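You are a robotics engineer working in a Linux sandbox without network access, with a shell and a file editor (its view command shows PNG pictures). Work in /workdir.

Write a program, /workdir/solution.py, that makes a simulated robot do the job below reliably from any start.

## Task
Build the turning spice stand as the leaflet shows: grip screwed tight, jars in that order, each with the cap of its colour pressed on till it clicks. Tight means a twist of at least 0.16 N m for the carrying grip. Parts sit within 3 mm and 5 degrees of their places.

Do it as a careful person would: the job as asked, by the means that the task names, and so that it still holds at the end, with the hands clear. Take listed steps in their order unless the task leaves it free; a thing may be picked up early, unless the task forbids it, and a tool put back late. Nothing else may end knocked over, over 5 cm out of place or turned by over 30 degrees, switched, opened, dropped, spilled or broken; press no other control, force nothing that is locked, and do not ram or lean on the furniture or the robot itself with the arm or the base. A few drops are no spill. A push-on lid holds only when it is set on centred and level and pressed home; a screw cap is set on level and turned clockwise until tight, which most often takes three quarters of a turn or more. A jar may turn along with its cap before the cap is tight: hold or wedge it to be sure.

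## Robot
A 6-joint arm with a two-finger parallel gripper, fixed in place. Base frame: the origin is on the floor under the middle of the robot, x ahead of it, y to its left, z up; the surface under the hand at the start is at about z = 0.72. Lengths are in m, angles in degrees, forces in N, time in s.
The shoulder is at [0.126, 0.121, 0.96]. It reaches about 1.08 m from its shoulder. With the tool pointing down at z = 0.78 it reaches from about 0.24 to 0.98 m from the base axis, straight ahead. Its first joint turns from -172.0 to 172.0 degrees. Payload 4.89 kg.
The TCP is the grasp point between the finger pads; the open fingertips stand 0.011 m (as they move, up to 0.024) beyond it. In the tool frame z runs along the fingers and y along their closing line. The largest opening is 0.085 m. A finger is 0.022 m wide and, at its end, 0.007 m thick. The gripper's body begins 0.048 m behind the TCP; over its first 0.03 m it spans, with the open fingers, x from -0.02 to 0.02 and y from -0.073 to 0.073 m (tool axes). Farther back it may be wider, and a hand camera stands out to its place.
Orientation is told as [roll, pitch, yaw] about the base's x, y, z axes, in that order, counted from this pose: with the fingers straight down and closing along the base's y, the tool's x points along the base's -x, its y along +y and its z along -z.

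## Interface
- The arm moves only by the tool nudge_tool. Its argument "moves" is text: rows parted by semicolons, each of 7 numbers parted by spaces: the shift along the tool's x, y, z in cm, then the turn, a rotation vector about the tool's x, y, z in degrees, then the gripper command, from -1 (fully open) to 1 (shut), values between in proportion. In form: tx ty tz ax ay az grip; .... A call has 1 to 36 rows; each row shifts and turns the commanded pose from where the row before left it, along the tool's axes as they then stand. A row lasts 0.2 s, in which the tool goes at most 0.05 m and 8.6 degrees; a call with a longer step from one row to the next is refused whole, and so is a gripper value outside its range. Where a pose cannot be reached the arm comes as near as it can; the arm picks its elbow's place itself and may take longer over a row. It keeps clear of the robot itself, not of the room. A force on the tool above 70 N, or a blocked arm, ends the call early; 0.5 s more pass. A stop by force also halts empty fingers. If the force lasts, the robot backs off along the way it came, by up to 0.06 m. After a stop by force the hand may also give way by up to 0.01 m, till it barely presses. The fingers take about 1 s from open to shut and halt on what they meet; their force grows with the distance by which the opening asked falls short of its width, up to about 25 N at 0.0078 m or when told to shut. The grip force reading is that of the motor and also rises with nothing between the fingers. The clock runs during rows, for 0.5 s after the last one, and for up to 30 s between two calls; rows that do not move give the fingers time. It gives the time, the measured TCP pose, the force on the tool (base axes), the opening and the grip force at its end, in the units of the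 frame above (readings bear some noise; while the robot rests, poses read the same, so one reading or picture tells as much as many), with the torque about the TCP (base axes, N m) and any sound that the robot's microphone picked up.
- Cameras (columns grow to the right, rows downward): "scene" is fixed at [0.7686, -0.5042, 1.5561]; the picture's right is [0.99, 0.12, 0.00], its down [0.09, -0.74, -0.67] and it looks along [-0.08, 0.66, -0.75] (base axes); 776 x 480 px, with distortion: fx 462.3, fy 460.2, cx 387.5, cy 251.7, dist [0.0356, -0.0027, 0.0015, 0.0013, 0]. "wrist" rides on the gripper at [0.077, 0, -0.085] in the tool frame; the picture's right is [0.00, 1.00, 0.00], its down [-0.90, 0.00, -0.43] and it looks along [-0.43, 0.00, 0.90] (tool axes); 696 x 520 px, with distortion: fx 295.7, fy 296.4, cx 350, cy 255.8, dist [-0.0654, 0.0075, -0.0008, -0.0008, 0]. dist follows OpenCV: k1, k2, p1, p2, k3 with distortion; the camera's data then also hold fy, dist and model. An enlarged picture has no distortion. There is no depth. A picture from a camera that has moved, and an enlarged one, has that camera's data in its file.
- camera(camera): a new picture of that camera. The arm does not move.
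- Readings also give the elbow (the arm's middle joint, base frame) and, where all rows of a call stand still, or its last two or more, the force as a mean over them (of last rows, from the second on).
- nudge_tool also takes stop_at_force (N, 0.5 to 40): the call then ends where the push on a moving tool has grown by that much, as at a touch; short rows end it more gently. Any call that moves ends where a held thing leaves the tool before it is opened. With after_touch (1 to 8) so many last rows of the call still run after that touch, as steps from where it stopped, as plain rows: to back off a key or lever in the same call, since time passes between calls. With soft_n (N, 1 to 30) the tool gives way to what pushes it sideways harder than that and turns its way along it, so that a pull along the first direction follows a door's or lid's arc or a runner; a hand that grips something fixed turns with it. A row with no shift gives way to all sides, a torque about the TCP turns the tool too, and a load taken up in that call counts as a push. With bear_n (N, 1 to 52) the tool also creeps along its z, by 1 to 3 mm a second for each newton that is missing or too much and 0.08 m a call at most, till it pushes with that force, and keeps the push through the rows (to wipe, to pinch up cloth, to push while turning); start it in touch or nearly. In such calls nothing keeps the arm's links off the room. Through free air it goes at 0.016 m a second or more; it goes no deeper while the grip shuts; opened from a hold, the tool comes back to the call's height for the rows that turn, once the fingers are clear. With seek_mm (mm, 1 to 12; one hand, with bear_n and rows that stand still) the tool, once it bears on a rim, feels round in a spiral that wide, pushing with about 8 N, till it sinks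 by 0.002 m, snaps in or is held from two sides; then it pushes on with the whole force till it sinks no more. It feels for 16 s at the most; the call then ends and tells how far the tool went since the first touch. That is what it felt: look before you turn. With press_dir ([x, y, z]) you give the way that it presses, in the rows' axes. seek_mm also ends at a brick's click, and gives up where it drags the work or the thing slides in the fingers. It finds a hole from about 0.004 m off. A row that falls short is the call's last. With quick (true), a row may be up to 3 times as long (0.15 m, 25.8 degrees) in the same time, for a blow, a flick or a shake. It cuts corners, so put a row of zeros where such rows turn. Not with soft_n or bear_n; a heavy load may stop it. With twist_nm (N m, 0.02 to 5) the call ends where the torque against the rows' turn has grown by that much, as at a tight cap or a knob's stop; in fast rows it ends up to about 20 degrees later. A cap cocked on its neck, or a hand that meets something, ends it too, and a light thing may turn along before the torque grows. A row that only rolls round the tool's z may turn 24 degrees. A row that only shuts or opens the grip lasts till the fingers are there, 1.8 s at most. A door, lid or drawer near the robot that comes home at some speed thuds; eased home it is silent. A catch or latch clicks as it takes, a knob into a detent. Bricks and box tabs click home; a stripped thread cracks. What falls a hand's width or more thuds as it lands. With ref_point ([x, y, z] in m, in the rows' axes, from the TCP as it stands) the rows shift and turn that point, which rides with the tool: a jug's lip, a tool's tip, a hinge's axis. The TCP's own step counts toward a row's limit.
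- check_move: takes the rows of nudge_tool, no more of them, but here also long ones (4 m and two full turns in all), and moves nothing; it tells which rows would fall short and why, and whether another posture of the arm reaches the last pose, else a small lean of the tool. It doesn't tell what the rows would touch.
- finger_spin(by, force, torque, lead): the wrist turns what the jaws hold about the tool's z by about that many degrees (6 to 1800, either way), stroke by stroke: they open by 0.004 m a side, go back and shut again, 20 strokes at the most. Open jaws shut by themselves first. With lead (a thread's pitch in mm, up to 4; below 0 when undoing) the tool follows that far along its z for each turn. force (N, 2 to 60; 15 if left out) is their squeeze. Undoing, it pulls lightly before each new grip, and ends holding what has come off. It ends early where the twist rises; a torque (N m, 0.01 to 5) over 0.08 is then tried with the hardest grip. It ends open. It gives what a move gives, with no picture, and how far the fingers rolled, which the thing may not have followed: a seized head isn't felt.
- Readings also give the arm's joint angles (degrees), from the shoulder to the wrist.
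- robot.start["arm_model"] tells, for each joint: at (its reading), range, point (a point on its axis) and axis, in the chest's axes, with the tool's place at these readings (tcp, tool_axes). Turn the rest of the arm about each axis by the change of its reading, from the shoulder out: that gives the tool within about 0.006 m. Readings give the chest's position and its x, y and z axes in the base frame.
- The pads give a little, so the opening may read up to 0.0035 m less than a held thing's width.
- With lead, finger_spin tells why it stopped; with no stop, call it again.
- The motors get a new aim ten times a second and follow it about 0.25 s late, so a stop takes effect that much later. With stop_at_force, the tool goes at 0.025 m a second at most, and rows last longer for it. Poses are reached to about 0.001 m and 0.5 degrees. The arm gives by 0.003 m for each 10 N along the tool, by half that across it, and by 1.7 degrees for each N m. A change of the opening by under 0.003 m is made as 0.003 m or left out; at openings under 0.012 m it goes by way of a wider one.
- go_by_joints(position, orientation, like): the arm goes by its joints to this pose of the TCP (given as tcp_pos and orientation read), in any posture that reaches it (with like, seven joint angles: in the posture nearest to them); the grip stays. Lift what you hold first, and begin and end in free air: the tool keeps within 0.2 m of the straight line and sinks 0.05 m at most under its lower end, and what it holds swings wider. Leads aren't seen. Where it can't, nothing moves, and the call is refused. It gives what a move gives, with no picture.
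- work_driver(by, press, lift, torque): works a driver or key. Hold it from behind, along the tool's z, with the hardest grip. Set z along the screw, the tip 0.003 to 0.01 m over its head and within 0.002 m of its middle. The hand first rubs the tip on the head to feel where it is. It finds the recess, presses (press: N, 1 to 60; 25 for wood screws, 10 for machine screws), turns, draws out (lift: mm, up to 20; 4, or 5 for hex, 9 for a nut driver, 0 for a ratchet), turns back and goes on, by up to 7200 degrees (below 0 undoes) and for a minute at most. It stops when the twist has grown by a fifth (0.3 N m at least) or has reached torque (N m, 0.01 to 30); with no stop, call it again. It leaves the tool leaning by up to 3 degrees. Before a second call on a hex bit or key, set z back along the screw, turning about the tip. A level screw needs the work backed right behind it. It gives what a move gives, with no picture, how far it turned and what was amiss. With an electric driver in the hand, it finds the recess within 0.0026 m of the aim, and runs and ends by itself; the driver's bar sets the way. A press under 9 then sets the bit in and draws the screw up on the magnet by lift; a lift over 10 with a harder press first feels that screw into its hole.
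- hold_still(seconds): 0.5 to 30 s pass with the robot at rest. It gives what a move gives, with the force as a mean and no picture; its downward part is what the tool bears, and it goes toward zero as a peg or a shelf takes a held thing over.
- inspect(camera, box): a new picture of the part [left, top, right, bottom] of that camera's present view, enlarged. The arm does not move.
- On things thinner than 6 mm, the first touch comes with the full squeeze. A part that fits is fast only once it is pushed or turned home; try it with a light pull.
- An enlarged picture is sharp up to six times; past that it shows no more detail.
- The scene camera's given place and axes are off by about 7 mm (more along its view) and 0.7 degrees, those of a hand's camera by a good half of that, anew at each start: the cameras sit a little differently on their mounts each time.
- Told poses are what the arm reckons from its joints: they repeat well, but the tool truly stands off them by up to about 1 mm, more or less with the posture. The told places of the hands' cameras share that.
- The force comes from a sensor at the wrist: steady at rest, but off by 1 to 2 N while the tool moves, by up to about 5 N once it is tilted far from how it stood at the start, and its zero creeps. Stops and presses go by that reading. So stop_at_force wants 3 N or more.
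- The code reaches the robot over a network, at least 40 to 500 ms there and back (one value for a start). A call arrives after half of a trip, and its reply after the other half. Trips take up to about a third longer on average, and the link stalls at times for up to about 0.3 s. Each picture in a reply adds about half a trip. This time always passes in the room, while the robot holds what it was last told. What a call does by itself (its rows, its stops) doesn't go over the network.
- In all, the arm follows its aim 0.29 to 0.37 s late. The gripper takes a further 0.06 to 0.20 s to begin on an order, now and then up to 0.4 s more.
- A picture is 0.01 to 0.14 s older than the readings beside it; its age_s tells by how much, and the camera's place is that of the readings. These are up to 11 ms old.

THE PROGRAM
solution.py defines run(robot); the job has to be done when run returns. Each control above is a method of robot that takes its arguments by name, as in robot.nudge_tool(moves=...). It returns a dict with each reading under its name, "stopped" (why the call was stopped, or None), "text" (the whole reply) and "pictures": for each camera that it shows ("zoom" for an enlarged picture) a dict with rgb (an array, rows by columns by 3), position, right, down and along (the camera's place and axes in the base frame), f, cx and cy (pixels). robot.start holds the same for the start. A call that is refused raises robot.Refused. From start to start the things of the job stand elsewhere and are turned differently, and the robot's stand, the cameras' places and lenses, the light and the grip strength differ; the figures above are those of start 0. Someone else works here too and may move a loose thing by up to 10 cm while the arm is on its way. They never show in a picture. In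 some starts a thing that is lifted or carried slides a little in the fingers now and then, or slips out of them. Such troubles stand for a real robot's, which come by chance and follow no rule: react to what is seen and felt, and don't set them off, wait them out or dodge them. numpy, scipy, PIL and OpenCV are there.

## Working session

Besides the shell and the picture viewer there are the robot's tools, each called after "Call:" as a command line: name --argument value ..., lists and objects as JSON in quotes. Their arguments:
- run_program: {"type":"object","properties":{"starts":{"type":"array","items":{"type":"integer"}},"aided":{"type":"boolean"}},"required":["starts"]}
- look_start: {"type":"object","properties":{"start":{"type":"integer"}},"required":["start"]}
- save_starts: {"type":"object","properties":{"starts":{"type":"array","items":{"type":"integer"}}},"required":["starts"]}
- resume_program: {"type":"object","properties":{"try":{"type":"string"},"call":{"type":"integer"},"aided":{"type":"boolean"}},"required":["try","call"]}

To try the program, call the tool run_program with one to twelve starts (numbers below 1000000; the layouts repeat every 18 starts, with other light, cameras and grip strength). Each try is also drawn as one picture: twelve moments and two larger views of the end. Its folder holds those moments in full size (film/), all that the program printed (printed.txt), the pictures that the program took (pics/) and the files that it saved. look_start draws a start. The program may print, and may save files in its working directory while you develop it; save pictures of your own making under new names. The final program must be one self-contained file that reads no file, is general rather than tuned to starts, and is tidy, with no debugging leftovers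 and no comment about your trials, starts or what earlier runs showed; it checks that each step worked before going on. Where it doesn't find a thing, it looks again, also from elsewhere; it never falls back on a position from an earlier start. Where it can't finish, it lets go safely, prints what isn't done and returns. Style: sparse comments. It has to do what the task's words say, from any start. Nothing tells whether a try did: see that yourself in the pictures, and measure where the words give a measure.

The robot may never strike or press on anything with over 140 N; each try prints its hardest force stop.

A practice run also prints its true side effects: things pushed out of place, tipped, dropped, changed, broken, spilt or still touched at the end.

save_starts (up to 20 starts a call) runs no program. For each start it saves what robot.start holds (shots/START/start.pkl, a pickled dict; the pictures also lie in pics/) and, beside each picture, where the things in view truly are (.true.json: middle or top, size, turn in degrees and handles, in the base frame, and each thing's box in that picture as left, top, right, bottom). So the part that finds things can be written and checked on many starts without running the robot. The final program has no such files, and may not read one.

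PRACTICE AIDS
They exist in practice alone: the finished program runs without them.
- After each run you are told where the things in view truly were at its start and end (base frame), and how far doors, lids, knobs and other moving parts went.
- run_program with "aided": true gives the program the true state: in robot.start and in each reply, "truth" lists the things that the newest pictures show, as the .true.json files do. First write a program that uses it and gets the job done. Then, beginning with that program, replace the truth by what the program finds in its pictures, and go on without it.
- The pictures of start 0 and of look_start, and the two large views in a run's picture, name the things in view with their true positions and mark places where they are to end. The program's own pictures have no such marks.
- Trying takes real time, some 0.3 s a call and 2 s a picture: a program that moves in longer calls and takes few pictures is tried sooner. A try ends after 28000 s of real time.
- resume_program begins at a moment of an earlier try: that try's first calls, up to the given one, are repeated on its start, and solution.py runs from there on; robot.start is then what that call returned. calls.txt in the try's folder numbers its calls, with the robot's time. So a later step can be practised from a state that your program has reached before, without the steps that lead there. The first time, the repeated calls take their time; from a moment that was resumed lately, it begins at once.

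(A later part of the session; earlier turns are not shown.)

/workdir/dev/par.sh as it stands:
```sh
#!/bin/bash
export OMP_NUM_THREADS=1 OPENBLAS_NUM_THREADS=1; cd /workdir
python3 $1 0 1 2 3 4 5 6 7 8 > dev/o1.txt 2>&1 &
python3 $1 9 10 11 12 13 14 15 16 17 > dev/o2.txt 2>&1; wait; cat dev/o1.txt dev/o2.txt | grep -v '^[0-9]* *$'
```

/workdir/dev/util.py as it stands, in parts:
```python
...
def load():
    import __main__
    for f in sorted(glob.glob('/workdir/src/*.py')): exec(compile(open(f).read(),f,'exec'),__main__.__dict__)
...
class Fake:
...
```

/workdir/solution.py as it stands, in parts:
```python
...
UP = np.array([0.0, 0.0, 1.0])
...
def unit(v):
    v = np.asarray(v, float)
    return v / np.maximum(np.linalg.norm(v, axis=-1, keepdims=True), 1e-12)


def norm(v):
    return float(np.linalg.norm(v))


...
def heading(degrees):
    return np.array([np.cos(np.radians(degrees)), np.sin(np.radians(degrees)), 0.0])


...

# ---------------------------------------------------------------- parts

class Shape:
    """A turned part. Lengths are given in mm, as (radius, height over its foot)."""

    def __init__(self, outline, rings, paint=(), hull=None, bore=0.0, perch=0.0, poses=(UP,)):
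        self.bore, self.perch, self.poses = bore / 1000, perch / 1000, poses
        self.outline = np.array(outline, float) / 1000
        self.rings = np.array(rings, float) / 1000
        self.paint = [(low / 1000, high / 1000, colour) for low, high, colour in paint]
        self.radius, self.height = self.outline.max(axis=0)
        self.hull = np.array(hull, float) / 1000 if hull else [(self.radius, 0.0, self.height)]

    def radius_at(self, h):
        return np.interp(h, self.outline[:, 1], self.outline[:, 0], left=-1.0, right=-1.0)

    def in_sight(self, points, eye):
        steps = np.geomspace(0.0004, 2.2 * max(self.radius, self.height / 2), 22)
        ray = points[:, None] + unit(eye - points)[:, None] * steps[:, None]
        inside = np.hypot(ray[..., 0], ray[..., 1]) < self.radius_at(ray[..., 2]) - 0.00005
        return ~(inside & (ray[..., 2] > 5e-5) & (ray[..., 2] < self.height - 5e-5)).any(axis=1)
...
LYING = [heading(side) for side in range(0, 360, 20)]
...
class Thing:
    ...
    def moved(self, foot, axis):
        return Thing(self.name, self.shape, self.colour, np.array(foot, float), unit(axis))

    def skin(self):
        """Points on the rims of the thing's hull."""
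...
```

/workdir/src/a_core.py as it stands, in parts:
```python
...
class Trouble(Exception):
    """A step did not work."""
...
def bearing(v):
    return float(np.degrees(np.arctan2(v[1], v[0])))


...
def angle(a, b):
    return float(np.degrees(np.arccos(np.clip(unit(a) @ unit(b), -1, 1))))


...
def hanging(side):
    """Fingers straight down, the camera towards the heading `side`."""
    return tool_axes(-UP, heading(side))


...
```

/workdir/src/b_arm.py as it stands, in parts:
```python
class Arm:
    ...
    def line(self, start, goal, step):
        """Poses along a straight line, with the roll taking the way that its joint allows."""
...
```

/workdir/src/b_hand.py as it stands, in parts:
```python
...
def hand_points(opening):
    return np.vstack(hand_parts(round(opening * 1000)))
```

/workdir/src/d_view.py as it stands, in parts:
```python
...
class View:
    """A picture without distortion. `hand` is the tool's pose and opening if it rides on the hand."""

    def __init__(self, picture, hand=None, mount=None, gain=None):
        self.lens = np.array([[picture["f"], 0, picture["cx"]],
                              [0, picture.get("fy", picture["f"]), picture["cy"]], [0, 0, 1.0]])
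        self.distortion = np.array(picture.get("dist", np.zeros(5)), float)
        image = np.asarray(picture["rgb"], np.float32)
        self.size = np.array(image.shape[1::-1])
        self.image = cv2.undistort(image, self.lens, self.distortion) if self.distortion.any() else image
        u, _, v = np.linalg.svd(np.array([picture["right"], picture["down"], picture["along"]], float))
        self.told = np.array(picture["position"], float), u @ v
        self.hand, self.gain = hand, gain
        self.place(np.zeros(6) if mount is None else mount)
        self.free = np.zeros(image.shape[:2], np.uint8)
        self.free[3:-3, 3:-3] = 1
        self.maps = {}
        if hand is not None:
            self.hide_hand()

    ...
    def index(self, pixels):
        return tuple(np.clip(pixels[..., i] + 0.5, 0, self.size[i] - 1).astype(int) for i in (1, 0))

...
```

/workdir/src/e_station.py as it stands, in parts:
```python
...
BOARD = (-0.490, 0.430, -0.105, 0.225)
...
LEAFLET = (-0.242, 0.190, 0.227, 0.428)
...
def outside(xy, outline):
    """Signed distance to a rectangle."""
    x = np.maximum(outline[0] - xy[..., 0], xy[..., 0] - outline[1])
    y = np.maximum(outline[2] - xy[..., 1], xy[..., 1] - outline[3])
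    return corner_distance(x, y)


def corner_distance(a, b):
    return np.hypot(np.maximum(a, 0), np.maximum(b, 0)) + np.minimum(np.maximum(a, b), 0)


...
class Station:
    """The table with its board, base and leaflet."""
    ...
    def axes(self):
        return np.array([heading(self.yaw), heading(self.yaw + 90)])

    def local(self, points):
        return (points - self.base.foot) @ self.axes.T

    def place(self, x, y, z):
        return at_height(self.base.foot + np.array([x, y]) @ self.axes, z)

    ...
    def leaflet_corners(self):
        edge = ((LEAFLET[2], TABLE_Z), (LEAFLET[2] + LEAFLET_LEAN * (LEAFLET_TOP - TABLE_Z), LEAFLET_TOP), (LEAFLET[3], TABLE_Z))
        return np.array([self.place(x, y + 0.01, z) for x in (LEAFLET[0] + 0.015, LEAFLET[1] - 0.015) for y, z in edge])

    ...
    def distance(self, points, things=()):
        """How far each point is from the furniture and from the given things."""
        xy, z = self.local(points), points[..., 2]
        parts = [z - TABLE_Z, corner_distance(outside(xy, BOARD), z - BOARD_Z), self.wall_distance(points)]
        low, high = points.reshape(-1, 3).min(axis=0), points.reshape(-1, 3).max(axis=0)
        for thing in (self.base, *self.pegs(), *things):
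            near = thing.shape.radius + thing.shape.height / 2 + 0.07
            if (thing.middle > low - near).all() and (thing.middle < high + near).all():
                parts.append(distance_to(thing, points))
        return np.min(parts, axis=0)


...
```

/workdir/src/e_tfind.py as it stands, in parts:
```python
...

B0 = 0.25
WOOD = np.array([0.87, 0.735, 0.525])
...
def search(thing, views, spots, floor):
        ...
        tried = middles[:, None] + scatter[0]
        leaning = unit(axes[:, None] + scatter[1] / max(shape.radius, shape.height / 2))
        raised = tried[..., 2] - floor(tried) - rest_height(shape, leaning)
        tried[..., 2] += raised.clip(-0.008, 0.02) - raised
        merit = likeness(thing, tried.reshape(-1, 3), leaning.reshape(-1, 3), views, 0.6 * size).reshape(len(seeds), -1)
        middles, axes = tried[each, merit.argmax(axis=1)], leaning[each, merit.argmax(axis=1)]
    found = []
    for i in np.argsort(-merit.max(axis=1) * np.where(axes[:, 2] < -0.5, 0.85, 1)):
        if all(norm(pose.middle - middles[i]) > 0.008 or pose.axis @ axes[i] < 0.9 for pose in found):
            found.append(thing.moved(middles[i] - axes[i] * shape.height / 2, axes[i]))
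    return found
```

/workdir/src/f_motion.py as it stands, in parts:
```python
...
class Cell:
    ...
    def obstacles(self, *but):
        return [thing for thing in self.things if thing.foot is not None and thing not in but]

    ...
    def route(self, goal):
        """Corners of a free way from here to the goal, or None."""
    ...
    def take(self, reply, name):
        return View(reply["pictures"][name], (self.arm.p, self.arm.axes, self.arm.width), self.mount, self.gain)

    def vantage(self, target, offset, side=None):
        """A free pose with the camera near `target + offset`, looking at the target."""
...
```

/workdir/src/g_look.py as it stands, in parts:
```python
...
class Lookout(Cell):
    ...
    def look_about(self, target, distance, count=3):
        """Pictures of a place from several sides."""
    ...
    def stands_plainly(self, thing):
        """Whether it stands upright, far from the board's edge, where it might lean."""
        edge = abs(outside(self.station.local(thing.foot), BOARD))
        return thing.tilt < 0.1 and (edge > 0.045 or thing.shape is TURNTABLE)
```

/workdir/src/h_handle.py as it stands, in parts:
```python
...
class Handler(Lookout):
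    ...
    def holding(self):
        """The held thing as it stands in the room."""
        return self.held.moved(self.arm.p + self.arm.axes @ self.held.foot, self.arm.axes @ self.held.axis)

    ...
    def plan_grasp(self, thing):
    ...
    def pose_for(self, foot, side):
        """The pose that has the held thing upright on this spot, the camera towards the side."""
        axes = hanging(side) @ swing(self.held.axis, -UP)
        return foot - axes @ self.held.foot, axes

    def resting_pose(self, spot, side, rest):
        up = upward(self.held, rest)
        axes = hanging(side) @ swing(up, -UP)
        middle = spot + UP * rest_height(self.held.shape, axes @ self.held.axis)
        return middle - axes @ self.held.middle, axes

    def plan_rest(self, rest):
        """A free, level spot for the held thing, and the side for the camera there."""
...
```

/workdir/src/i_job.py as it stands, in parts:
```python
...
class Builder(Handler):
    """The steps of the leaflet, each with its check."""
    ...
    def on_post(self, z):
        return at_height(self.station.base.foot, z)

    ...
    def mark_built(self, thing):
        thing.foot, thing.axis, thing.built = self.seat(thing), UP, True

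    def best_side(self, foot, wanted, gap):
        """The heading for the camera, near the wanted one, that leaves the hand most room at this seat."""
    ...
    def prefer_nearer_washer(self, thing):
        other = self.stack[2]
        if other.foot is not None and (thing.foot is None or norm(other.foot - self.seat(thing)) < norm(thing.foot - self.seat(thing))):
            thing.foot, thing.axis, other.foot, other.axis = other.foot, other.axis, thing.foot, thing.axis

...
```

```bash
cd /workdir; cat src/i_job.py; cat dev/util.py; cat dev/t13.py; awk '/^class Shape/,/^class View/' solution.py
```

```text
# ---------------------------------------------------------------- the job

# Clockwise from above, as on the leaflet.
JARS = (("toothpick", "blue"), ("ginger", "orange"), ("thyme", "green"), ("curry", "yellow"),
        ("chilli", "red"), ("pepper", "black"), ("salt", "white"))
STACK = (("lower washer", WASHER), ("ball ring", BALL_RING), ("upper washer", WASHER),
         ("turntable", TURNTABLE), ("brass collar", COLLAR))
PALM = 0.049
TORQUE, THREAD_PITCH = 0.25, 1.25


def heard_click(reply):
    return any(line.startswith("heard") and ("snap" in line or "click" in line) for line in reply["text"].split("\n"))


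class Builder(Handler):
    """The steps of the leaflet, each with its check."""

    def __init__(self, robot):
        super().__init__(robot)
        self.stack = [Thing(name, shape) for name, shape in STACK]
        self.grip = Thing("carrying grip", GRIP)
        self.jars = [Thing(f"{name} jar", JAR, colour) for name, colour in JARS]
        self.caps = [Thing(f"{colour} cap", CAP, colour) for _, colour in JARS]
        self.things = [*self.stack, self.grip, *self.jars, *self.caps]
        self.turned = 0.0
        self.rounds = 0

    def on_post(self, z):
        return at_height(self.station.base.foot, z)

    def seat(self, thing):
        """Where the thing's foot belongs."""
        if thing in self.jars or thing in self.caps:
            index = [colour for _, colour in JARS].index(thing.colour)
            z = DECK_Z + (CAP_SEAT if thing.shape is CAP else 0.0)
            return self.on_post(z) + PITCH * heading(self.turned - index * 360 / len(JARS))
        return self.on_post(STACK_Z + sum(part.shape.height for part in self.things[:self.things.index(thing)]))

    def mark_built(self, thing):
        thing.foot, thing.axis, thing.built = self.seat(thing), UP, True

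    def best_side(self, foot, wanted, gap):
        """The heading for the camera, near the wanted one, that leaves the hand most room at this seat."""
        points, options = hand_points(self.held.shape.width + gap), []
        for change in range(-90, 91, 6):
            way = [self.pose_for(foot + rise * UP, wanted + change) for rise in (0.0, 0.03, 0.07, 0.11)]
            if all(self.arm.model.joints(*pose, margin=7.0) is not None for pose in way):
                room = self.room(way, points, self.obstacles()).min()
                options.append((min(room, 0.007) - 4e-5 * abs(change), wanted + change))
        if not options:
            raise Trouble(f"the place of the {self.held.name} is out of reach")
        return max(options)[1]

    def hover(self, foot, side):
        self.travel(*self.pose_for(foot, side))
        self.measure_held()
        if angle(self.held.axis, -UP) > 10:
            raise Trouble(f"the {self.held.name} has turned in the fingers")

    def lower(self, entry, depth, side, force=6):
        """Aims the held thing just over the entry and lowers it till it bears. Returns its foot's height."""
        self.arm.go(self.pose_for(entry + 0.012 * UP, side), step=0.012, pause=1)
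        self.arm.go(self.pose_for(entry + 0.004 * UP, side), pause=1)
        self.check_hold()
        self.arm.go(self.pose_for(at_height(entry, depth), side), step=0.003, stop_at_force=force)
        self.check_hold()
        return self.holding().foot[2]

    def feel_in(self):
        self.arm.send([], 3, bear_n=8, seek_mm=4)
        self.check_hold()
        return self.holding().foot[2]

    def on_its_seat(self, thing, views, rise=0.0025):
        seen = thing.moved(self.seat(thing), UP)

        def round_post(t):
            return [keep_at(t, way, self.station.base.foot @ way, 0.0002) for way in self.station.axes]

        merit = score(seen, views, lambda t: round_post(t) + keep_upright(t, 0.02))
        return merit > SURE and abs(seen.foot[2] - self.seat(thing)[2]) < rise and seen.tilt < 5

    def look_at_post(self, thing):
        offset = (0.19 + thing.shape.radius) * unit(UP + 0.75 * heading(self.station.yaw - 90))
        return [self.look_from(self.seat(thing) + UP * thing.shape.height / 2, offset)]

    def clear_the_post(self):
        """Moves away what would be under the turntable."""
        for thing in self.obstacles():
            near = np.linalg.norm(self.station.local(thing.skin()), axis=1).min() < TURNTABLE.radius + 0.012
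            if near and not thing.built and thing.shape is not TURNTABLE:
                self.fetch(thing, any_way=True)
                self.set_aside(way_to_rest(self.held) or STANDING)

    def thread(self, thing):
        """Puts a part of the stack over the post."""
        if thing.shape is TURNTABLE:
            self.clear_the_post()
        self.fetch(thing)
        top, seat = self.on_post(POST_TOP), self.seat(thing)
        side = self.best_side(top, self.station.yaw - 90, 0.012)
        self.hover(top + 0.016 * UP, side)
        depth = max(seat[2] - 0.003, POST_TOP + 0.003 - PALM - self.held.foot[2])
        enough = max(depth, seat[2]) + 0.008
        if self.lower(top, depth, side) > enough and self.feel_in() > enough:
            raise Trouble(f"the {thing.name} did not go over the post")
        self.let_go(0.012)
        thing.foot, thing.axis = seat, UP
        self.arm.go((at_height(self.arm.p, max(self.arm.p[2], POST_TOP + 0.035)), self.arm.axes))
        if not self.on_its_seat(thing, self.look_at_post(thing)):
            raise Trouble(f"the {thing.name} is not on its seat")
        self.mark_built(thing)

    def screw_on(self, grip):
        self.fetch(grip)
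        top = self.on_post(POST_TOP)
        side = self.best_side(top, self.station.yaw - 90, 0.012)
        self.hover(top + 0.016 * UP, side)
        if abs(self.lower(top, POST_TOP - 0.02, side, force=5) - POST_TOP) > 0.02:
            raise Trouble("the grip did not meet the thread")
        tight = False
        for _ in range(4):
            reply = self.arm.note(self.robot.finger_spin(by=1800, force=20, torque=TORQUE, lead=THREAD_PITCH))
            tight = "twist" in (reply["stopped"] or "")
            if tight or self.holding().foot[2] < self.seat(grip)[2] - 0.006:
                break
        self.let_go(0.016)
        grip.foot, grip.axis = self.seat(grip), UP
        if not (self.on_its_seat(grip, self.look_at_post(grip)) and tight):
            raise Trouble("the grip is not tight")
        self.mark_built(grip)

    def top_of_pocket(self, index):
        """What is seen from above at a pocket."""
        jar, cap = self.jars[index], self.caps[index]
        if jar.built:
            return (cap, DECK_Z + CAP_SEAT) if cap.built else (jar, DECK_Z)
        return Thing("pocket", POCKET), DECK_Z

    def find_pockets(self, views):
        """Sees how the turntable is turned."""
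        for spread, step, slack in ((180, 1.0, 0.002), (1.5, 0.1, 0.0008)):
            turns, merit = self.turned + np.arange(-spread, spread, step), 0.0
            for index in range(len(JARS)):
                thing, z = self.top_of_pocket(index)
                middles = [self.on_post(z + thing.shape.height / 2) + PITCH * heading(side)
                           for side in turns - index * 360 / len(JARS)]
                merit = merit + likeness(thing, np.array(middles), np.tile(UP, (len(turns), 1)), views, slack)
            self.turned = turns[merit.argmax()]
        for thing in self.jars + self.caps:
            if thing.built:
                self.mark_built(thing)

    def look_at_stand(self):
        views = [self.look_from(self.on_post(DECK_Z), 0.31 * UP)]
        self.find_pockets(views)
        return views

    def aim_at(self, target, height):
        """Looks past the held thing at its target. Returns the point at this height on the target's axis."""
        view = self.look_closely(target.middle, target.shape.size + 0.012)
        view.hide(self.holding().skin())
        expected = target.point(height)
        if score(target, [view], staying(target, 0.0002, 0.005), (0.005,) * 2 + FINE) < SEEN:
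            raise Trouble("the turntable has turned")
        return at_height(target.point(height), expected[2])

    def set_jar(self, jar):
        if not any(other.built for other in self.jars):
            self.look_at_stand()
        self.fetch(jar)
        seat = self.seat(jar)
        side = self.best_side(seat, bearing(seat - self.station.base.foot), 0.008)
        self.hover(seat + 0.07 * UP, side)
        rim = self.aim_at(Thing("pocket", POCKET, foot=seat), POCKET.height)
        centre = self.on_post(rim[2])
        rim = (rim + centre + PITCH * unit(rim - centre)) / 2
        if self.lower(rim, DECK_Z - 0.004, side, force=5) > DECK_Z + 0.004 and self.feel_in() > DECK_Z + 0.004:
            raise Trouble(f"the {jar.name} did not go into its pocket")
        self.let_go(0.008)
        self.mark_built(jar)
        jar.built = self.in_its_place(jar, self.look_at_stand())
        if not jar.built:
            raise Trouble(f"the {jar.name} does not stand in its pocket")

    def in_its_place(self, thing, views):
        seen = thing.moved(self.seat(thing), UP)
        return score(seen, views, standing(seen)) > SEEN and norm(seen.foot - self.seat(thing)) < 0.003

    def press_cap(self, cap):
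        self.fetch(cap)
        seat, jar = self.seat(cap), self.jars[self.caps.index(cap)]
        side = self.best_side(seat, bearing(seat - self.station.base.foot), 0.008)
        self.hover(jar.point(JAR.height + 0.07), side)
        lid = self.aim_at(jar.moved(jar.foot, UP), JAR.height)
        if self.lower(lid, seat[2] - 0.003, side, force=4) > lid[2] - 0.001:
            self.feel_in()
        clicked = heard_click(self.arm.reply) or heard_click(self.arm.send([], 6, bear_n=20))
        self.let_go(0.008)
        cap.foot, cap.axis = seat, UP
        if not (clicked or self.push_home(cap)):
            raise Trouble(f"the {cap.name} did not click")
        self.mark_built(cap)
        cap.built = self.in_its_place(cap, self.look_at_stand())
        if not cap.built:
            raise Trouble(f"the {cap.name} is not on its jar")

    def push_home(self, cap):
        """Presses a cap that lies on its jar with the shut fingertips."""
        seat = self.seat(cap)
        p = seat + UP * (CAP.height + finger_reach(0.0))
        sides = bearing(seat - self.station.base.foot) + np.array([0, 25, -25])
        axes = next(hanging(side) for side in sides if self.arm.roll_to(p, hanging(side)) is not None)
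        self.travel(p + 0.03 * UP, axes)
        self.arm.set_opening(0.0)
        replies = [self.arm.go((p - 0.003 * UP, axes), step=0.003, stop_at_force=5), self.arm.send([], 8, bear_n=35)]
        self.arm.go((p + 0.03 * UP, axes), step=0.012)
        return any(heard_click(reply) for reply in replies)

    def free_the_hand(self):
        """Puts down what the hand still holds and takes it up out of the way."""
        if self.held and self.arm.width < self.held.shape.width - 0.007:
            self.carried = self.held = None
        p, axes = self.arm.p, self.arm.axes
        if p[2] < POST_TOP + 0.08:
            way = UP if self.held else -axes[:, 2]
            self.arm.go((self.within_reach(p + 0.05 * way, axes), axes), step=0.012)
        if self.held:
            self.set_aside(way_to_rest(self.held) or STANDING)

    def survey(self):
        self.arm.opening = MAX_OPENING
        views = self.go_round(self.rounds)
        if not self.rounds:
            fit_yaw(self.station, views)
        self.rounds += 1
        if self.grip.built:
            self.find_pockets(views)
        self.identify(views)

    def next_part(self):
        return next((thing for thing in self.things if not thing.built), None)

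    def fit_next(self):
        thing = self.next_part()
        if thing.shape is WASHER:
            self.prefer_nearer_washer(thing)
        {GRIP: self.screw_on, JAR: self.set_jar, CAP: self.press_cap}.get(thing.shape, self.thread)(thing)
        print(f"The {thing.name} is in place.")

    def prefer_nearer_washer(self, thing):
        other = self.stack[2]
        if other.foot is not None and (thing.foot is None or norm(other.foot - self.seat(thing)) < norm(thing.foot - self.seat(thing))):
            thing.foot, thing.axis, other.foot, other.axis = other.foot, other.axis, thing.foot, thing.axis

    def build(self):
        self.find_base()
        troubles, fresh = collections.Counter(), False
        while self.next_part() and troubles[self.next_part()] < 6:
            try:
                if not fresh:
                    self.free_the_hand()
                    self.survey()
                    fresh = True
                self.fit_next()
            except (Trouble, self.robot.Refused) as trouble:
                print(f"Trying again: {trouble}.")
                troubles[self.next_part()] += 1
                fresh = False

    def withdraw(self):
        self.free_the_hand()
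        self.travel(*self.vantage(self.station.place(0, -0.2, BOARD_Z), 0.35 * UP))
        self.arm.set_opening(MAX_OPENING)


def run(robot):
    builder = Builder(robot)
    for step in (builder.build, builder.withdraw):
        try:
            step()
        except (Trouble, robot.Refused) as trouble:
            print(f"Stopped: {trouble}.")
    missing = [thing.name for thing in builder.things if not thing.built]
    print("Not done: " + ", ".join(missing) + "." if missing else "The spice stand is built.")
import pickle,cv2,numpy as np,glob,json
def sheet(ims,cols,path='dev/a.png',size=None):
    w,h=size or (ims[0].shape[1],ims[0].shape[0])
    out=[]
    for im in ims:
        s=min(w/im.shape[1],h/im.shape[0]);im=cv2.resize(im,(int(im.shape[1]*s),int(im.shape[0]*s)),interpolation=cv2.INTER_AREA)
        c=np.zeros((h,w,3),np.uint8);c[:im.shape[0],:im.shape[1]]=im;out.append(c)
    while len(out)%cols: out.append(np.zeros((h,w,3),np.uint8))
    cv2.imwrite(path,np.vstack([np.hstack(out[i:i+cols]) for i in range(0,len(out),cols)]))
def bgr(p): return p['rgb'][:,:,::-1].copy()
def load():
    import __main__
    for f in sorted(glob.glob('/workdir/src/*.py')): exec(compile(open(f).read(),f,'exec'),__main__.__dict__)
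def draw(view,things,zoom=1,crop=None):
    im=np.clip(view.image[:,:,::-1],0,255).astype(np.uint8)
    o=np.zeros(2)
    if crop:
        u=view.project(things[0].middle if crop is True or np.isscalar(crop) else crop[0]);s=crop if np.isscalar(crop) else crop[1]
        h=int(s*view.scale(things[0].middle));o=np.round(u-h)
        im=cv2.warpAffine(im,np.array([[1,0,-o[0]],[0,1,-o[1]]],float),(2*h,2*h));zoom=420/(2*h)
    im=cv2.resize(im,None,fx=zoom,fy=zoom,interpolation=cv2.INTER_CUBIC)
    for t in things:
        P,_=t.edges(view.eye,max(0.0012,5/zoom/view.scale(t.middle)))
        for u in (view.project(P)-o+.5)*zoom-.5:
            if abs(u).max()<3000: cv2.circle(im,(int(u[0]*16),int(u[1]*16)),10,(255,255,0),-1,cv2.LINE_AA,4)
    return im
def ringfit(thing,views,r,h,reaches=(.0012,.0008,.0005,.0004,.0003,.0003)):
    import __main__ as M
    r/=1000;h/=1000
    for reach in reaches:
        A=[];b=[]
        for v in views:
            fr=np.column_stack([*M.across(thing.axis),thing.axis]);t=np.linspace(0,6.283,90,endpoint=False)
            rad=np.column_stack([np.cos(t),np.sin(t),0*t]);loc=rad*r+[0,0,h]
            s=thing.shape.in_sight(loc+rad*.0006+[0,0,.0003],fr.T@(v.eye-thing.foot))
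            if s.sum()<4: continue
            P=thing.foot+loc[s]@fr.T;Tn=np.column_stack([-np.sin(t),np.cos(t),0*t])[s]@fr.T
            off,way,clear,seen=v.match_edges(P,Tn,reach)
            w=seen*clear/(1+(off/(.35*reach))**2)
            A.append(np.column_stack([(way*(rad[s]@fr.T)).sum(1),way@thing.axis])*w[:,None]);b.append(off*w)
        d=np.linalg.lstsq(np.vstack(A+[np.eye(2)*.3]),np.concatenate(b+[[0,0]]),rcond=None)[0];r+=d[0];h+=d[1]
    return float(round(r*1000,2)),float(round(h*1000,2))
def side(thing,v,R,h0,h1,ppm):
    import __main__ as M
    u=M.unit(np.cross(thing.axis,v.eye-thing.foot))
    a,b=np.meshgrid(np.arange(-R,R,1/ppm),np.arange(h1,h0,-1/ppm))
    im=v.sample(v.image,v.project(thing.foot+(a[...,None]*u+b[...,None]*thing.axis)/1000))[:,:,::-1].clip(0,255).astype(np.uint8).copy()
    for h in range(0,h1,10):
        y=int((h1-h)*ppm);cv2.line(im,(0,y),(im.shape[1],y),(255,255,255),1);cv2.putText(im,str(h),(0,y-2),0,.4,(0,255,255))
    for r in range(-R//5*5,R,5):
        x=int((r+R)*ppm);cv2.line(im,(x,0),(x,im.shape[0]),(255,255,0) if r%10==0 else (120,120,0),1)
    return im

CAL={0:([1.74,-1.47,-4.77],[.14,-.12,-.26]),2:([-2.12,-1.79,-.77],[.08,-.12,-.51]),3:([.47,.99,-2.89],[.11,-.08,.19]),4:([3.77,2.98,-9.99],[-.02,-.23,.22]),5:([.36,.80,2.53],[-.11,.44,-.19]),9:([2.44,.08,-.15],[.22,-.04,-.33]),10:([-1.74,-1.27,4.56],[.26,-.18,.17]),13:([-4.91,1.90,5.81],[-.39,-.07,-.45]),16:([-.02,-2.40,-.66],[-.31,-.60,-.20])}
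POST={0:(.6080,.1986),2:(.4671,.2692),3:(.6793,.1997),4:(.5727,.2335),5:(.5381,.2686),9:(.6440,.1626),10:(.6784,.3400),13:(.6453,.3024),16:(.6444,.2329)}
def readpic(f):
    d=json.load(open(f[:-4]+'.json'));d=dict(d);d['rgb']=cv2.imread(f)[:,:,::-1].copy();return d
def survey(s,run='006'):
    import __main__ as M
    st=pickle.load(open(f'/workdir/shots/{s}/start.pkl','rb'))
    w=st['pictures']['wrist'];A0=M.Rotation.from_euler('xyz',st['orientation'],degrees=True).as_matrix()@M.FINGERS_DOWN
    C0=np.array([w['right'],w['down'],w['along']]);R=C0@A0;t=A0.T@(np.array(w['position'])-st['tcp_pos'])
    m=np.array([*np.array(CAL[s][0])/1000,*np.radians(CAL[s][1])]);V=[]
    for f in sorted(glob.glob(f'/workdir/runs/{run}_start{s}/pics/*_wrist.png'))[1:]:
        p=readpic(f);C=np.array([p['right'],p['down'],p['along']]);A=C.T@R
        V.append(M.View(p,(np.array(p['position'])-A@t,A,.085),m))
    return V,M.Station(POST[s],-45.),st
def truth(s): return json.load(open(f'/workdir/shots/{s}/pics/000_scene.true.json'))['things']
class Fake:
    def __init__(s,n): s.start=pickle.load(open(f'/workdir/shots/{n}/start.pkl','rb'))
def truepost(s):
    import __main__ as M
    t=[o for o in truth(s) if o['name']=='ball ring'][0];return np.array(t['centre'])-.045*M.heading(-45)-.160*M.heading(45)
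def fakeview(c,p,axes,w=.085):
    import __main__ as M
    pic=dict(c.robot.start['pictures']['wrist']);p0,a0=c.wide_pose;R=axes@a0.T
    for k in('right','down','along'): pic[k]=R@np.array(pic[k])
    pic['position']=p+R@(np.array(pic['position'])-p0);return M.View(pic,(p,axes,w))
def recorded(s,folder=None):
    import __main__ as M
    d=pickle.load(open(f"/workdir/runs/{folder or ('007' if s<9 else '008')}_start{s}/log.pkl",'rb'))
    c=M.Builder(Fake(s));c.mount,post=pickle.load(open('/workdir/dev/cal.pkl','rb'))[s];c.station=M.Station(post,d['yaw']);G={};dz=M.UP*(M.BOARD_Z-post[2])
    for l in d['log']:
        l['pic']['position']=l['pic']['position']+dz;v=M.View(l['pic'],(l['p']+dz,l['axes'],l['width']),c.mount);v.truth=l['truth'];G.setdefault(l['tag'],[]).append(v)
        if l['tag']!='cal': v.hide(c.station.leaflet_corners(),1)
    c.gain=M.white_balance(c.station,G['round'])
    for vs in G.values():
        for v in vs: v.gain=c.gain
    T={}
    for v in G['round']:
        for o in v.truth: T[o['name']+(str(c.station.local(np.array(o['centre']))[0]<-.15) if 'washer' in o['name'] else '')]=o
    return c,G,list(T.values())
from util import *;load()
import sys,time
for s in map(int,sys.argv[1:]):
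    c,G,TR=recorded(s);t0=time.time();c.identify(G['round']);line=[]
    for t in c.things:
        key='bearing washer' if t.shape is WASHER else t.name.replace(' cap',' jar cap')
        tr=[o for o in TR if o['name']==key]
        if t.foot is None: line.append(t.name+' MISSING');continue
        if tr:
            d,o=min((norm(t.middle-o['centre'])*1000,o['tilt']) for o in tr)
            if d>3 or abs(t.tilt-o)>5: line.append(f'{t.name} {o} {d:.1f}mm {t.tilt-o:.0f}')
        elif t.tilt>.1: line.append(f'({t.name} tilt {t.tilt:.0f} edge {outside(c.station.local(t.middle),BOARD)*1000:.0f})')
    pickle.dump([(t.foot,t.axis) for t in c.things],open(f'dev/found{s}.pkl','wb'))
    print(s,f'{time.time()-t0:.0f}s','; '.join(line),flush=True)
class Shape:
    """A turned part. Lengths are given in mm, as (radius, height over its foot)."""

    def __init__(self, outline, rings, paint=(), hull=None, bore=0.0, perch=0.0, poses=(UP,)):
        self.bore, self.perch, self.poses = bore / 1000, perch / 1000, poses
        self.outline = np.array(outline, float) / 1000
        self.rings = np.array(rings, float) / 1000
        self.paint = [(low / 1000, high / 1000, colour) for low, high, colour in paint]
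        self.radius, self.height = self.outline.max(axis=0)
        self.hull = np.array(hull, float) / 1000 if hull else [(self.radius, 0.0, self.height)]

    def radius_at(self, h):
        return np.interp(h, self.outline[:, 1], self.outline[:, 0], left=-1.0, right=-1.0)

    def in_sight(self, points, eye):
        steps = np.geomspace(0.0004, 2.2 * max(self.radius, self.height / 2), 22)
        ray = points[:, None] + unit(eye - points)[:, None] * steps[:, None]
        inside = np.hypot(ray[..., 0], ray[..., 1]) < self.radius_at(ray[..., 2]) - 0.00005
        return ~(inside & (ray[..., 2] > 5e-5) & (ray[..., 2] < self.height - 5e-5)).any(axis=1)

    def edges(self, eye, spacing):
        """Points and tangents of the edges seen from `eye`, all in the part's own frame."""
        points, tangents = [], []
        for r, h in self.rings:
            t = np.linspace(0, 2 * np.pi, int(np.clip(2 * np.pi * r / spacing, 8, 120)), endpoint=False)
            points.append(np.column_stack([r * np.cos(t), r * np.sin(t), np.full(len(t), h)]))
            tangents.append(np.column_stack([-np.sin(t), np.cos(t), 0 * t]))
        for (r0, h0), (r1, h1) in zip(self.outline, self.outline[1:]):
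            if h1 - h0 < 0.003:
                continue
            graze = (r0 + (r1 - r0) / (h1 - h0) * (eye[2] - h0)) / max(np.hypot(eye[0], eye[1]), 1e-6)
            if abs(graze) < 1:
                count = int(np.clip((h1 - h0) / spacing, 2, 40))
                s = (np.arange(count)[:, None] + 0.5) / count
                for t in np.arctan2(eye[1], eye[0]) + np.arccos(graze) * np.array([-1, 1]):
                    a, b = (np.array([r * np.cos(t), r * np.sin(t), h]) for r, h in ((r0, h0), (r1, h1)))
                    points.append(a + s * (b - a))
                    tangents.append(np.tile(unit(b - a), (count, 1)))
        points, tangents = np.vstack(points), np.vstack(tangents)
        seen = self.in_sight(points, eye)
        return points[seen], tangents[seen]


LYING = [heading(side) for side in range(0, 360, 20)]
LEANING = [unit(2 * UP + heading(side)) for side in range(0, 360, 60)]
BASE = Shape([(80, 0), (80, 9), (78, 10), (6, 15), (6, 88.5), (4, 90), (4, 105), (3, 106)],
             [(80, 1.5), (79.8, 9), (6, 88.5), (3, 106)], hull=[(80, 0, 13), (45, 0, 18), (6, 0, 106)])
WASHER = Shape([(25, 0), (25, 4)], [(25, 0.5), (25, 3.5), (24.5, 4), (6.5, 4), (6.5, 0)], [(0, 4, "steel")],
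               bore=6.5, perch=12, poses=[UP, *LEANING])
BALL_RING = Shape([(25, 0), (25, 6)], [(25, 0.5), (25, 5.5), (24.5, 6), (6.5, 6), (6.5, 0)], [(0, 6, "brass")],
                  bore=6.5, perch=12, poses=[UP, *LEANING])
TURNTABLE = Shape([(100, 0), (100, 8), (15, 8.01), (15, 40)],
                  [(100, 0.5), (100, 7.6), (15, 8.01), (14.8, 39.8), (6.5, 40), (6.5, 0)], [(0, 40, "grey")],
                  hull=[(100, 0, 17), (15, 0, 40)], bore=6.5)
POCKET = Shape([(25.5, 0), (25.5, 9)], [(25.5, 0.2), (25.4, 8.3), (22.1, 8.3)])
COLLAR = Shape([(13, 0), (13, 16)], [(13, 0.5), (13, 15.5), (12.5, 16), (6.5, 16), (6.5, 0)],
               [(0, 16, "brass")], bore=6.5, poses=[UP, *LEANING, *LYING[:9]])
GRIP = Shape([(12, 0), (12, 16), (10.6, 26), (14.5, 42), (14.8, 69), (9.5, 78)],
             [(12, 0.3), (12, 16), (9.5, 78), (4, 0)], [(0, 16, "brass"), (16, 78, "brown")],
             hull=[(12, 0, 34), (15, 34, 78)], bore=4, poses=[UP, *LYING])
JAR = Shape([(21, 0), (21, 49.5), (17, 50), (17, 58.5), (16, 60)],
            [(21, 1), (21.2, 24), (21.2, 44), (17, 50.5), (17, 58.7), (16, 60), (1.9, 60), (18.5, 0)],
            [(24, 44, "own"), (51, 60, "own")], hull=[(21, 0, 50), (17, 0, 60)], poses=[UP, -UP, *LYING])
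CAP = Shape([(21, 0), (21, 14.3), (19.5, 16)], [(21, 0.3), (21, 14.3), (19.5, 16), (17.5, 0)], [(0, 16, "own")],
            poses=[UP, *LYING[:9]])

DECK, PITCH, SHOULDER = 0.008, 0.073, 0.090


class Thing:
    """A part and where it is: the middle of its foot and the direction of its axis."""

    def __init__(self, name, shape, colour=None, foot=None, axis=UP):
        self.name, self.shape, self.colour = name, shape, colour
        self.foot, self.axis = foot, axis
        self.fitted = False

    def point(self, h):
        return self.foot + h * self.axis

    @property
    def middle(self):
        return self.point(self.shape.height / 2)

    @property
    def tilt(self):
        return angle(self.axis, UP)

    def moved(self, foot, axis):
        return Thing(self.name, self.shape, self.colour, np.array(foot, float), unit(axis))

    def skin(self):
        """Points on the rims of the thing's hull."""
        first, second = across(self.axis)
        rims = []
        for radius, low, high in self.shape.hull:
            t = np.linspace(0, 2 * np.pi, int(12 + 300 * radius), endpoint=False)[:, None]
            ring = radius * (np.cos(t) * first + np.sin(t) * second)
            rims += [self.point(h) + ring for h in np.linspace(low, high, int((high - low) / 0.02) + 2)]
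        return np.vstack(rims)

    def edges(self, eye, spacing):
        frame = np.column_stack([*across(self.axis), self.axis])
        points, tangents = self.shape.edges(frame.T @ (eye - self.foot), spacing)
        return self.foot + points @ frame.T, tangents @ frame.T


# ---------------------------------------------------------------- pictures

class View:
```

```bash
cd /workdir; cat > /tmp/fix.py <<'EOF'
import re
old=open('solution.py').read()
methods=old[old.index('    def radius_at'):old.index('LYING = ')]
thing=old[old.index('class Thing:'):old.index('\n\n# ---------------------------------------------------------------- pictures')].replace('self.fitted','self.built')
head='''

# ---------------------------------------------------------------- parts

class Shape:
    """A turned part. Lengths are given in mm, as (radius, height over its foot).

    `rings` are its visible edges, `paint` its coloured zones and `hull` cylinders that enclose it.
    `holds` are ways to grip it: the height of the contact and how far the fingertips go past that."""

    def __init__(self, outline, rings, paint=(), hull=None, bore=0, perch=0, poses=(UP,), width=0, holds=()):
        self.outline, self.rings, self.holds = (np.array(a, float) / 1000 for a in (outline, rings, holds))
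        self.paint = [(low / 1000, high / 1000, colour) for low, high, colour in paint]
        self.bore, self.perch, self.width, self.poses = bore / 1000, perch / 1000, width / 1000, poses
        self.radius, self.height = self.outline.max(axis=0)
        self.size = np.hypot(self.radius, self.height / 2)
        self.reversible = len(outline) == 2
        self.hull = np.array(hull, float) / 1000 if hull else np.array([(self.radius, 0.0, self.height)])

'''
data='''LYING = [heading(side) for side in range(0, 360, 20)]
LEANING = [unit(2 * UP + heading(side)) for side in range(0, 360, 60)]
BASE = Shape([(80, 0), (80, 8.4), (78, 9.4), (6, 14.4), (6, 88), (4, 89.5), (4, 104.5), (3, 105.5)],
             [(80, 0.9), (79.8, 8.4), (6, 88), (3, 105.5)], hull=[(80, 0, 11), (45, 0, 15), (6, 0, 106)])
WASHER = Shape([(25, 0), (25, 4)], [(25, 0.5), (25, 3.5), (24.5, 4), (6.5, 4), (6.5, 0)], [(0, 4, "steel")],
               bore=6.5, perch=12, poses=[UP, *LEANING], width=50, holds=[(2, 6), (2, 1.2)])
BALL_RING = Shape([(25, 0), (25, 6)], [(25, 0.5), (25, 5.5), (24.5, 6), (6.5, 6), (6.5, 0)], [(0, 6, "brass")],
                  bore=6.5, perch=12, poses=[UP, *LEANING], width=50, holds=[(3, 6), (3, 2.2)])
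TURNTABLE = Shape([(100, 0), (100, 8), (15, 8.01), (15, 40)],
                  [(100, 0.5), (100, 7.6), (15, 8.01), (14.8, 39.8), (6.5, 40), (6.5, 0)], [(0, 40, "grey")],
                  hull=[(100, 0, 8), (15, 0, 40)], bore=6.5, width=30, holds=[(25, 10), (28, 6)])
POCKET = Shape([(25.5, 0), (25.5, 9)], [(25.5, 0.2), (25.4, 8.3), (22.1, 8.3), (22, 0)], [(0, 9, "grey")], bore=22)
COLLAR = Shape([(13, 0), (13, 16)], [(13, 0.5), (13, 15.5), (12.5, 16), (6.5, 16), (6.5, 0)], [(0, 16, "brass")],
               bore=6.5, poses=[UP, *LEANING, *LYING[:9]], width=26, holds=[(8, 5), (9, 2)])
GRIP = Shape([(12, 0), (12, 16), (10.6, 26), (14.5, 42), (14.8, 69), (9.5, 78)],
             [(12, 0.3), (12, 16), (9.5, 78), (4, 0)], [(0, 16, "brass"), (16, 78, "brown")],
             hull=[(12, 0, 34), (15, 34, 78)], bore=4, poses=[UP, *LYING],
             width=29.5, holds=[(55, 15), (54, 7), (52, 3.5)])
JAR = Shape([(19.6, 1.5), (19.6, 24), (21, 24.01), (21, 44), (21, 49.5), (17, 50), (17, 58.5), (16, 60)],
            [(19.6, 1.5), (21.1, 24), (21.1, 44), (17, 50.5), (17, 58.7), (16, 60), (1.9, 60)],
            [(24, 44, "own"), (51, 60, "own")], hull=[(21, 0, 50), (17, 0, 60)], poses=[UP, -UP, *LYING],
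            width=42, holds=[(38, 8), (40, 3.5)])
CAP = Shape([(21, 0), (21, 14.3), (19.5, 16)], [(21, 0.3), (21, 14.3), (19.5, 16), (17.5, 0)], [(0, 16, "own")],
            poses=[UP, -UP, *LEANING, *LYING], width=42, holds=[(8, 5), (9, 2)])

TABLE_Z, BOARD_Z, STACK_Z, DECK_Z, POST_TOP = 0.720, 0.728, 0.746, 0.768, 0.834
PITCH, CAP_SEAT = 0.073, 0.052  # the pockets' distance from the post; a cap's foot over that of its jar


'''
open('src/c_shapes.py','w').write(head+methods+data+thing)
def edit(f,*pairs):
    s=open(f).read()
    for a,b in pairs:
        assert a in s,(f,a)
        s=s.replace(a,b)
    open(f,'w').write(s)
edit('src/e_tfind.py',('B0 = 0.25','CHANCE = 0.25  # what an edge that cannot be seen counts for'),('B0','CHANCE'),
 ('''        if all(norm(pose.middle - middles[i]) > 0.008 or pose.axis @ axes[i] < 0.9 for pose in found):
''','''        near = [pose for pose in found if norm(pose.middle - middles[i]) < 0.02]
        if len(near) < 4 and all(norm(pose.middle - middles[i]) > 0.008 or pose.axis @ axes[i] < 0.9 for pose in near):
'''))
edit('src/e_station.py',('self.place(x, y + 0.01, z) for x in (LEAFLET[0] + 0.015, LEAFLET[1] - 0.015) for','self.place(x, y, z) for x in LEAFLET[:2] for'),
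 ('''parts = [z - TABLE_Z, corner_distance(outside(xy, BOARD), z - BOARD_Z), self''','''parts = [3 * (z - TABLE_Z), corner_distance(outside(xy, BOARD), 3 * (z - BOARD_Z)), self'''),
 ('''and from the given things."""''','''and from the given things; heights count threefold."""'''))
edit('src/d_view.py',('gain=None):','gain=None, offset=0.0):'),('np.array(picture["position"], float), u @ v','np.array(picture["position"], float) + offset, u @ v'))
edit('src/f_motion.py',('''        return View(reply["pictures"][name], (self.arm.p, self.arm.axes, self.arm.width), self.mount, self.gain)''','''        hand = self.arm.p, self.arm.axes, self.arm.width
        return View(reply["pictures"][name], hand, self.mount, self.gain, self.arm.offset)'''),('        self.held = None','        self.carried = self.held = None'))
EOF
python3 /tmp/fix.py && git init -q . 2>/dev/null; printf 'runs\nshots\npics\nstart0\ndev/*.png\ndev/*.pkl\n' > .gitignore; git add -A >/dev/null 2>&1; git -c user.name=a -c user.email=a@b commit -qm first; time bash dev/par.sh dev/t13.py
```

```text
0 41s 
1 40s 
2 34s (yellow cap tilt 15 edge 17); red cap 20 1.6mm 6
3 35s (orange cap tilt 23 edge 4)
4 32s (blue cap tilt 16 edge 5)
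5 38s carrying grip 86 2.6mm 7
6 31s 
7 33s toothpick jar 0 3.2mm 2; (green cap tilt 14 edge 20)
8 35s carrying grip 86 4.1mm 5; ginger jar 13 4.3mm -7; (yellow cap tilt 3 edge 48)
9 40s pepper jar 90 3.1mm -4; salt jar 13 4.4mm -5; (green cap tilt 21 edge 4)
10 40s (blue cap tilt 17 edge 9)
11 32s carrying grip 86 2.3mm 9
12 39s curry jar 0 2.2mm 6
13 35s 
14 34s (blue cap tilt 23 edge -3)
15 35s brass collar 0 1.4mm 7; (orange cap tilt 21 edge 5)
16 33s pepper jar 90 3.3mm 1; (orange cap tilt 12 edge 16)
17 39s (blue cap tilt 14 edge 4)bash: git: command not found

real	5m28.790s
user	10m42.311s
sys	0m3.819s
```

```bash
cd /workdir; mkdir -p bak; cp -r src bak/src1; cat > dev/t14.py <<'EOF'
from util import *;load()
import sys,time
def put(c,p,axes): c.arm.p,c.arm.axes=p,axes
def goto(c,p,axes,what):
    w=c.route((p,axes))
    if w is None: raise Trouble('no route '+what)
    put(c,p,axes)
for s in map(int,sys.argv[1:]):
    d=pickle.load(open(f"/workdir/runs/{('007' if s<9 else '008')}_start{s}/log.pkl",'rb'))
    c=Builder(Fake(s));c.mount,post=pickle.load(open('/workdir/dev/cal.pkl','rb'))[s];c.station=Station(post,d['yaw'])
    for t,(f,a) in zip(c.things,pickle.load(open(f'dev/found{s}.pkl','rb'))): t.foot,t.axis=f,a
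    put(c,c.station.place(0,0,1.0),hanging(-135));line=[];t0=time.time();c.turned=s*17.
    for t in c.things:
        try:
            if t.shape is WASHER: c.prefer_nearer_washer(t)
            if t.shape is TURNTABLE:
                line+=['NEAR '+o.name for o in c.obstacles() if not o.built and o.shape is not TURNTABLE and np.linalg.norm(c.station.local(o.skin()),axis=1).min()<.112]
            for k in range(4):
                if not c.stands_plainly(t):
                    def lf(target,offset,side=None): goto(c,*c.vantage(target,offset,side),'look')
                    c.look_from=lf;c.look_about(t.middle,.2+.5*t.shape.radius)
                g=c.plan_grasp(t);c.arm.opening=g.opening;goto(c,g.p-g.back*g.axes[:,2],g.axes,'pre');put(c,g.p,g.axes)
                room=c.room([(g.p,g.axes)],hand_points(g.opening),c.obstacles(t))[0]
                foot,axis=g.axes.T@(t.foot-g.p),g.axes.T@t.axis;c.carried,c.held=t,t.moved(foot,axis);tilt=t.tilt;t.foot=None;c.arm.width=t.shape.width
                if g.rest or g.cost>15 or room<.005: line.append(f'{t.name}[t{tilt:.0f} r{g.rest} c{g.cost:.0f} tool{angle(g.axes[:,2],-UP):.0f} sl{angle(axis,-UP):.0f} gap{(g.opening-t.shape.width)*500:.0f} room{room*1000:.0f}]')
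                if g.rest==AS_IT_IS: break
                spot,side=c.plan_rest(g.rest);goto(c,*c.resting_pose(spot+.03*UP,side,g.rest),'rest');put(c,*c.resting_pose(spot,side,g.rest))
                h=c.holding();t.foot,t.axis=h.foot,h.axis;c.held=None;c.arm.opening=t.shape.width+.016;put(c,c.arm.p-.05*c.arm.axes[:,2],c.arm.axes)
            seat=c.seat(t)
            if t.shape in(JAR,CAP): side=c.best_side(seat,bearing(seat-c.station.base.foot),.008);hov=seat+.075*UP;top=seat
            else: top=c.on_post(POST_TOP);side=c.best_side(top,c.station.yaw-90,.012);hov=top+.016*UP
            goto(c,*c.pose_for(hov,side),'hover');put(c,*c.pose_for(top,side))
            room=c.room([(c.arm.p,c.arm.axes)],hand_points(t.shape.width+.008),c.obstacles())[0]
            if room<.003: line.append(f'{t.name} seat room {room*1000:.0f}')
            put(c,*c.pose_for(hov,side));c.held=None;c.mark_built(t);c.arm.opening=t.shape.width+.008
            if t.shape in(JAR,CAP): goto(c,*c.vantage(c.on_post(DECK_Z),.31*UP),'stand')
            else: goto(c,*c.vantage(seat,(0.19+t.shape.radius)*unit(UP+.75*heading(c.station.yaw-90))),'post')
        except Trouble as e:
            line.append(f'!!{t.name}: {e}');c.held=None;c.mark_built(t);put(c,c.station.place(0,0,1.0),hanging(-135))
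    print(s,f'{time.time()-t0:.0f}s',' '.join(line),flush=True)
EOF
time bash dev/par.sh dev/t14.py
```

```text
0 18s carrying grip[t88 r2 c61 tool12 sl100 gap8 room10] carrying grip[t90 r1 c46 tool40 sl50 gap8 room13] ginger jar[t14 r1 c33 tool21 sl28 gap8 room48] pepper jar[t69 r2 c57 tool23 sl90 gap8 room58] pepper jar[t90 r1 c44 tool28 sl62 gap8 room29]
1 19s carrying grip[t88 r1 c49 tool26 sl62 gap8 room20] ginger jar[t89 r2 c51 tool1 sl90 gap8 room47] ginger jar[t90 r1 c39 tool45 sl45 gap8 room29] salt jar[t0 r1 c29 tool12 sl12 gap8 room93]
2 19s NEAR yellow cap brass collar[t0 r0 c30 tool0 sl0 gap8 room2] carrying grip[t89 r1 c53 tool28 sl62 gap8 room14] toothpick jar[t86 r1 c47 tool25 sl62 gap8 room23] salt jar[t80 r2 c53 tool7 sl80 gap8 room50] salt jar[t90 r1 c40 tool45 sl45 gap8 room15]
3 18s brass collar[t33 r1 c36 tool14 sl20 gap8 room18] !!carrying grip: no route pre toothpick jar[t0 r1 c29 tool12 sl12 gap8 room23] ginger jar[t86 r2 c62 tool35 sl118 gap8 room11] ginger jar[t90 r1 c44 tool29 sl62 gap8 room20] chilli jar[t0 r1 c31 tool20 sl20 gap8 room60]
4 19s brass collar[t29 r1 c36 tool11 sl20 gap8 room21] carrying grip[t92 r1 c47 tool42 sl50 gap8 room12] ginger jar[t90 r2 c79 tool30 sl110 gap5 room5] ginger jar[t90 r1 c44 tool29 sl62 gap8 room17]
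5 17s !!carrying grip: no way to grip the carrying grip !!toothpick jar: no way to grip the toothpick jar
6 18s brass collar[t29 r1 c36 tool9 sl20 gap8 room17] carrying grip[t91 r2 c55 tool1 sl90 gap8 room26] carrying grip[t90 r1 c49 tool28 sl62 gap8 room16] toothpick jar[t0 r1 c33 tool28 sl28 gap8 room22] ginger jar[t0 r1 c29 tool12 sl12 gap8 room23] salt jar[t0 r1 c36 tool35 sl35 gap8 room61] green cap[t0 r1 c33 tool12 sl12 gap8 room14]
7 15s carrying grip[t86 r1 c44 tool41 sl45 gap8 room13] pepper jar[t0 r1 c29 tool12 sl12 gap8 room56]
8 17s carrying grip[t91 r2 c66 tool19 sl110 gap8 room20] carrying grip[t90 r1 c53 tool29 sl62 gap8 room14] toothpick jar[t0 r1 c29 tool12 sl12 gap8 room37] ginger jar[t6 r1 c29 tool7 sl12 gap8 room79] pepper jar[t0 r1 c29 tool12 sl12 gap8 room48]
9 18s carrying grip[t79 r1 c45 tool34 sl45 gap8 room14] toothpick jar[t0 r1 c29 tool12 sl12 gap8 room33] pepper jar[t86 r2 c100 tool42 sl125 gap5 room1] pepper jar[t90 r1 c40 tool45 sl45 gap8 room29] salt jar[t8 r1 c30 tool10 sl12 gap8 room27] green cap[t21 r1 c36 tool2 sl20 gap8 room24]
Traceback (most recent call last):
  File "/workdir/dev/t14.py", line 31, in <module>
    else: top=c.on_post(POST_TOP);side=c.best_side(top,c.station.yaw-90,.012);hov=top+.016*UP
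                                       ~~~~~~~~~~~^^^^^^^^^^^^^^^^^^^^^^^^^^^
  File "/workdir/src/i_job.py", line 47, in best_side
    points, options = hand_points(self.held.shape.width + gap), []
                                  ^^^^^^^^^^^^^^^
AttributeError: 'NoneType' object has no attribute 'shape'
real	2m40.602s
user	3m4.350s
sys	0m0.295s
```

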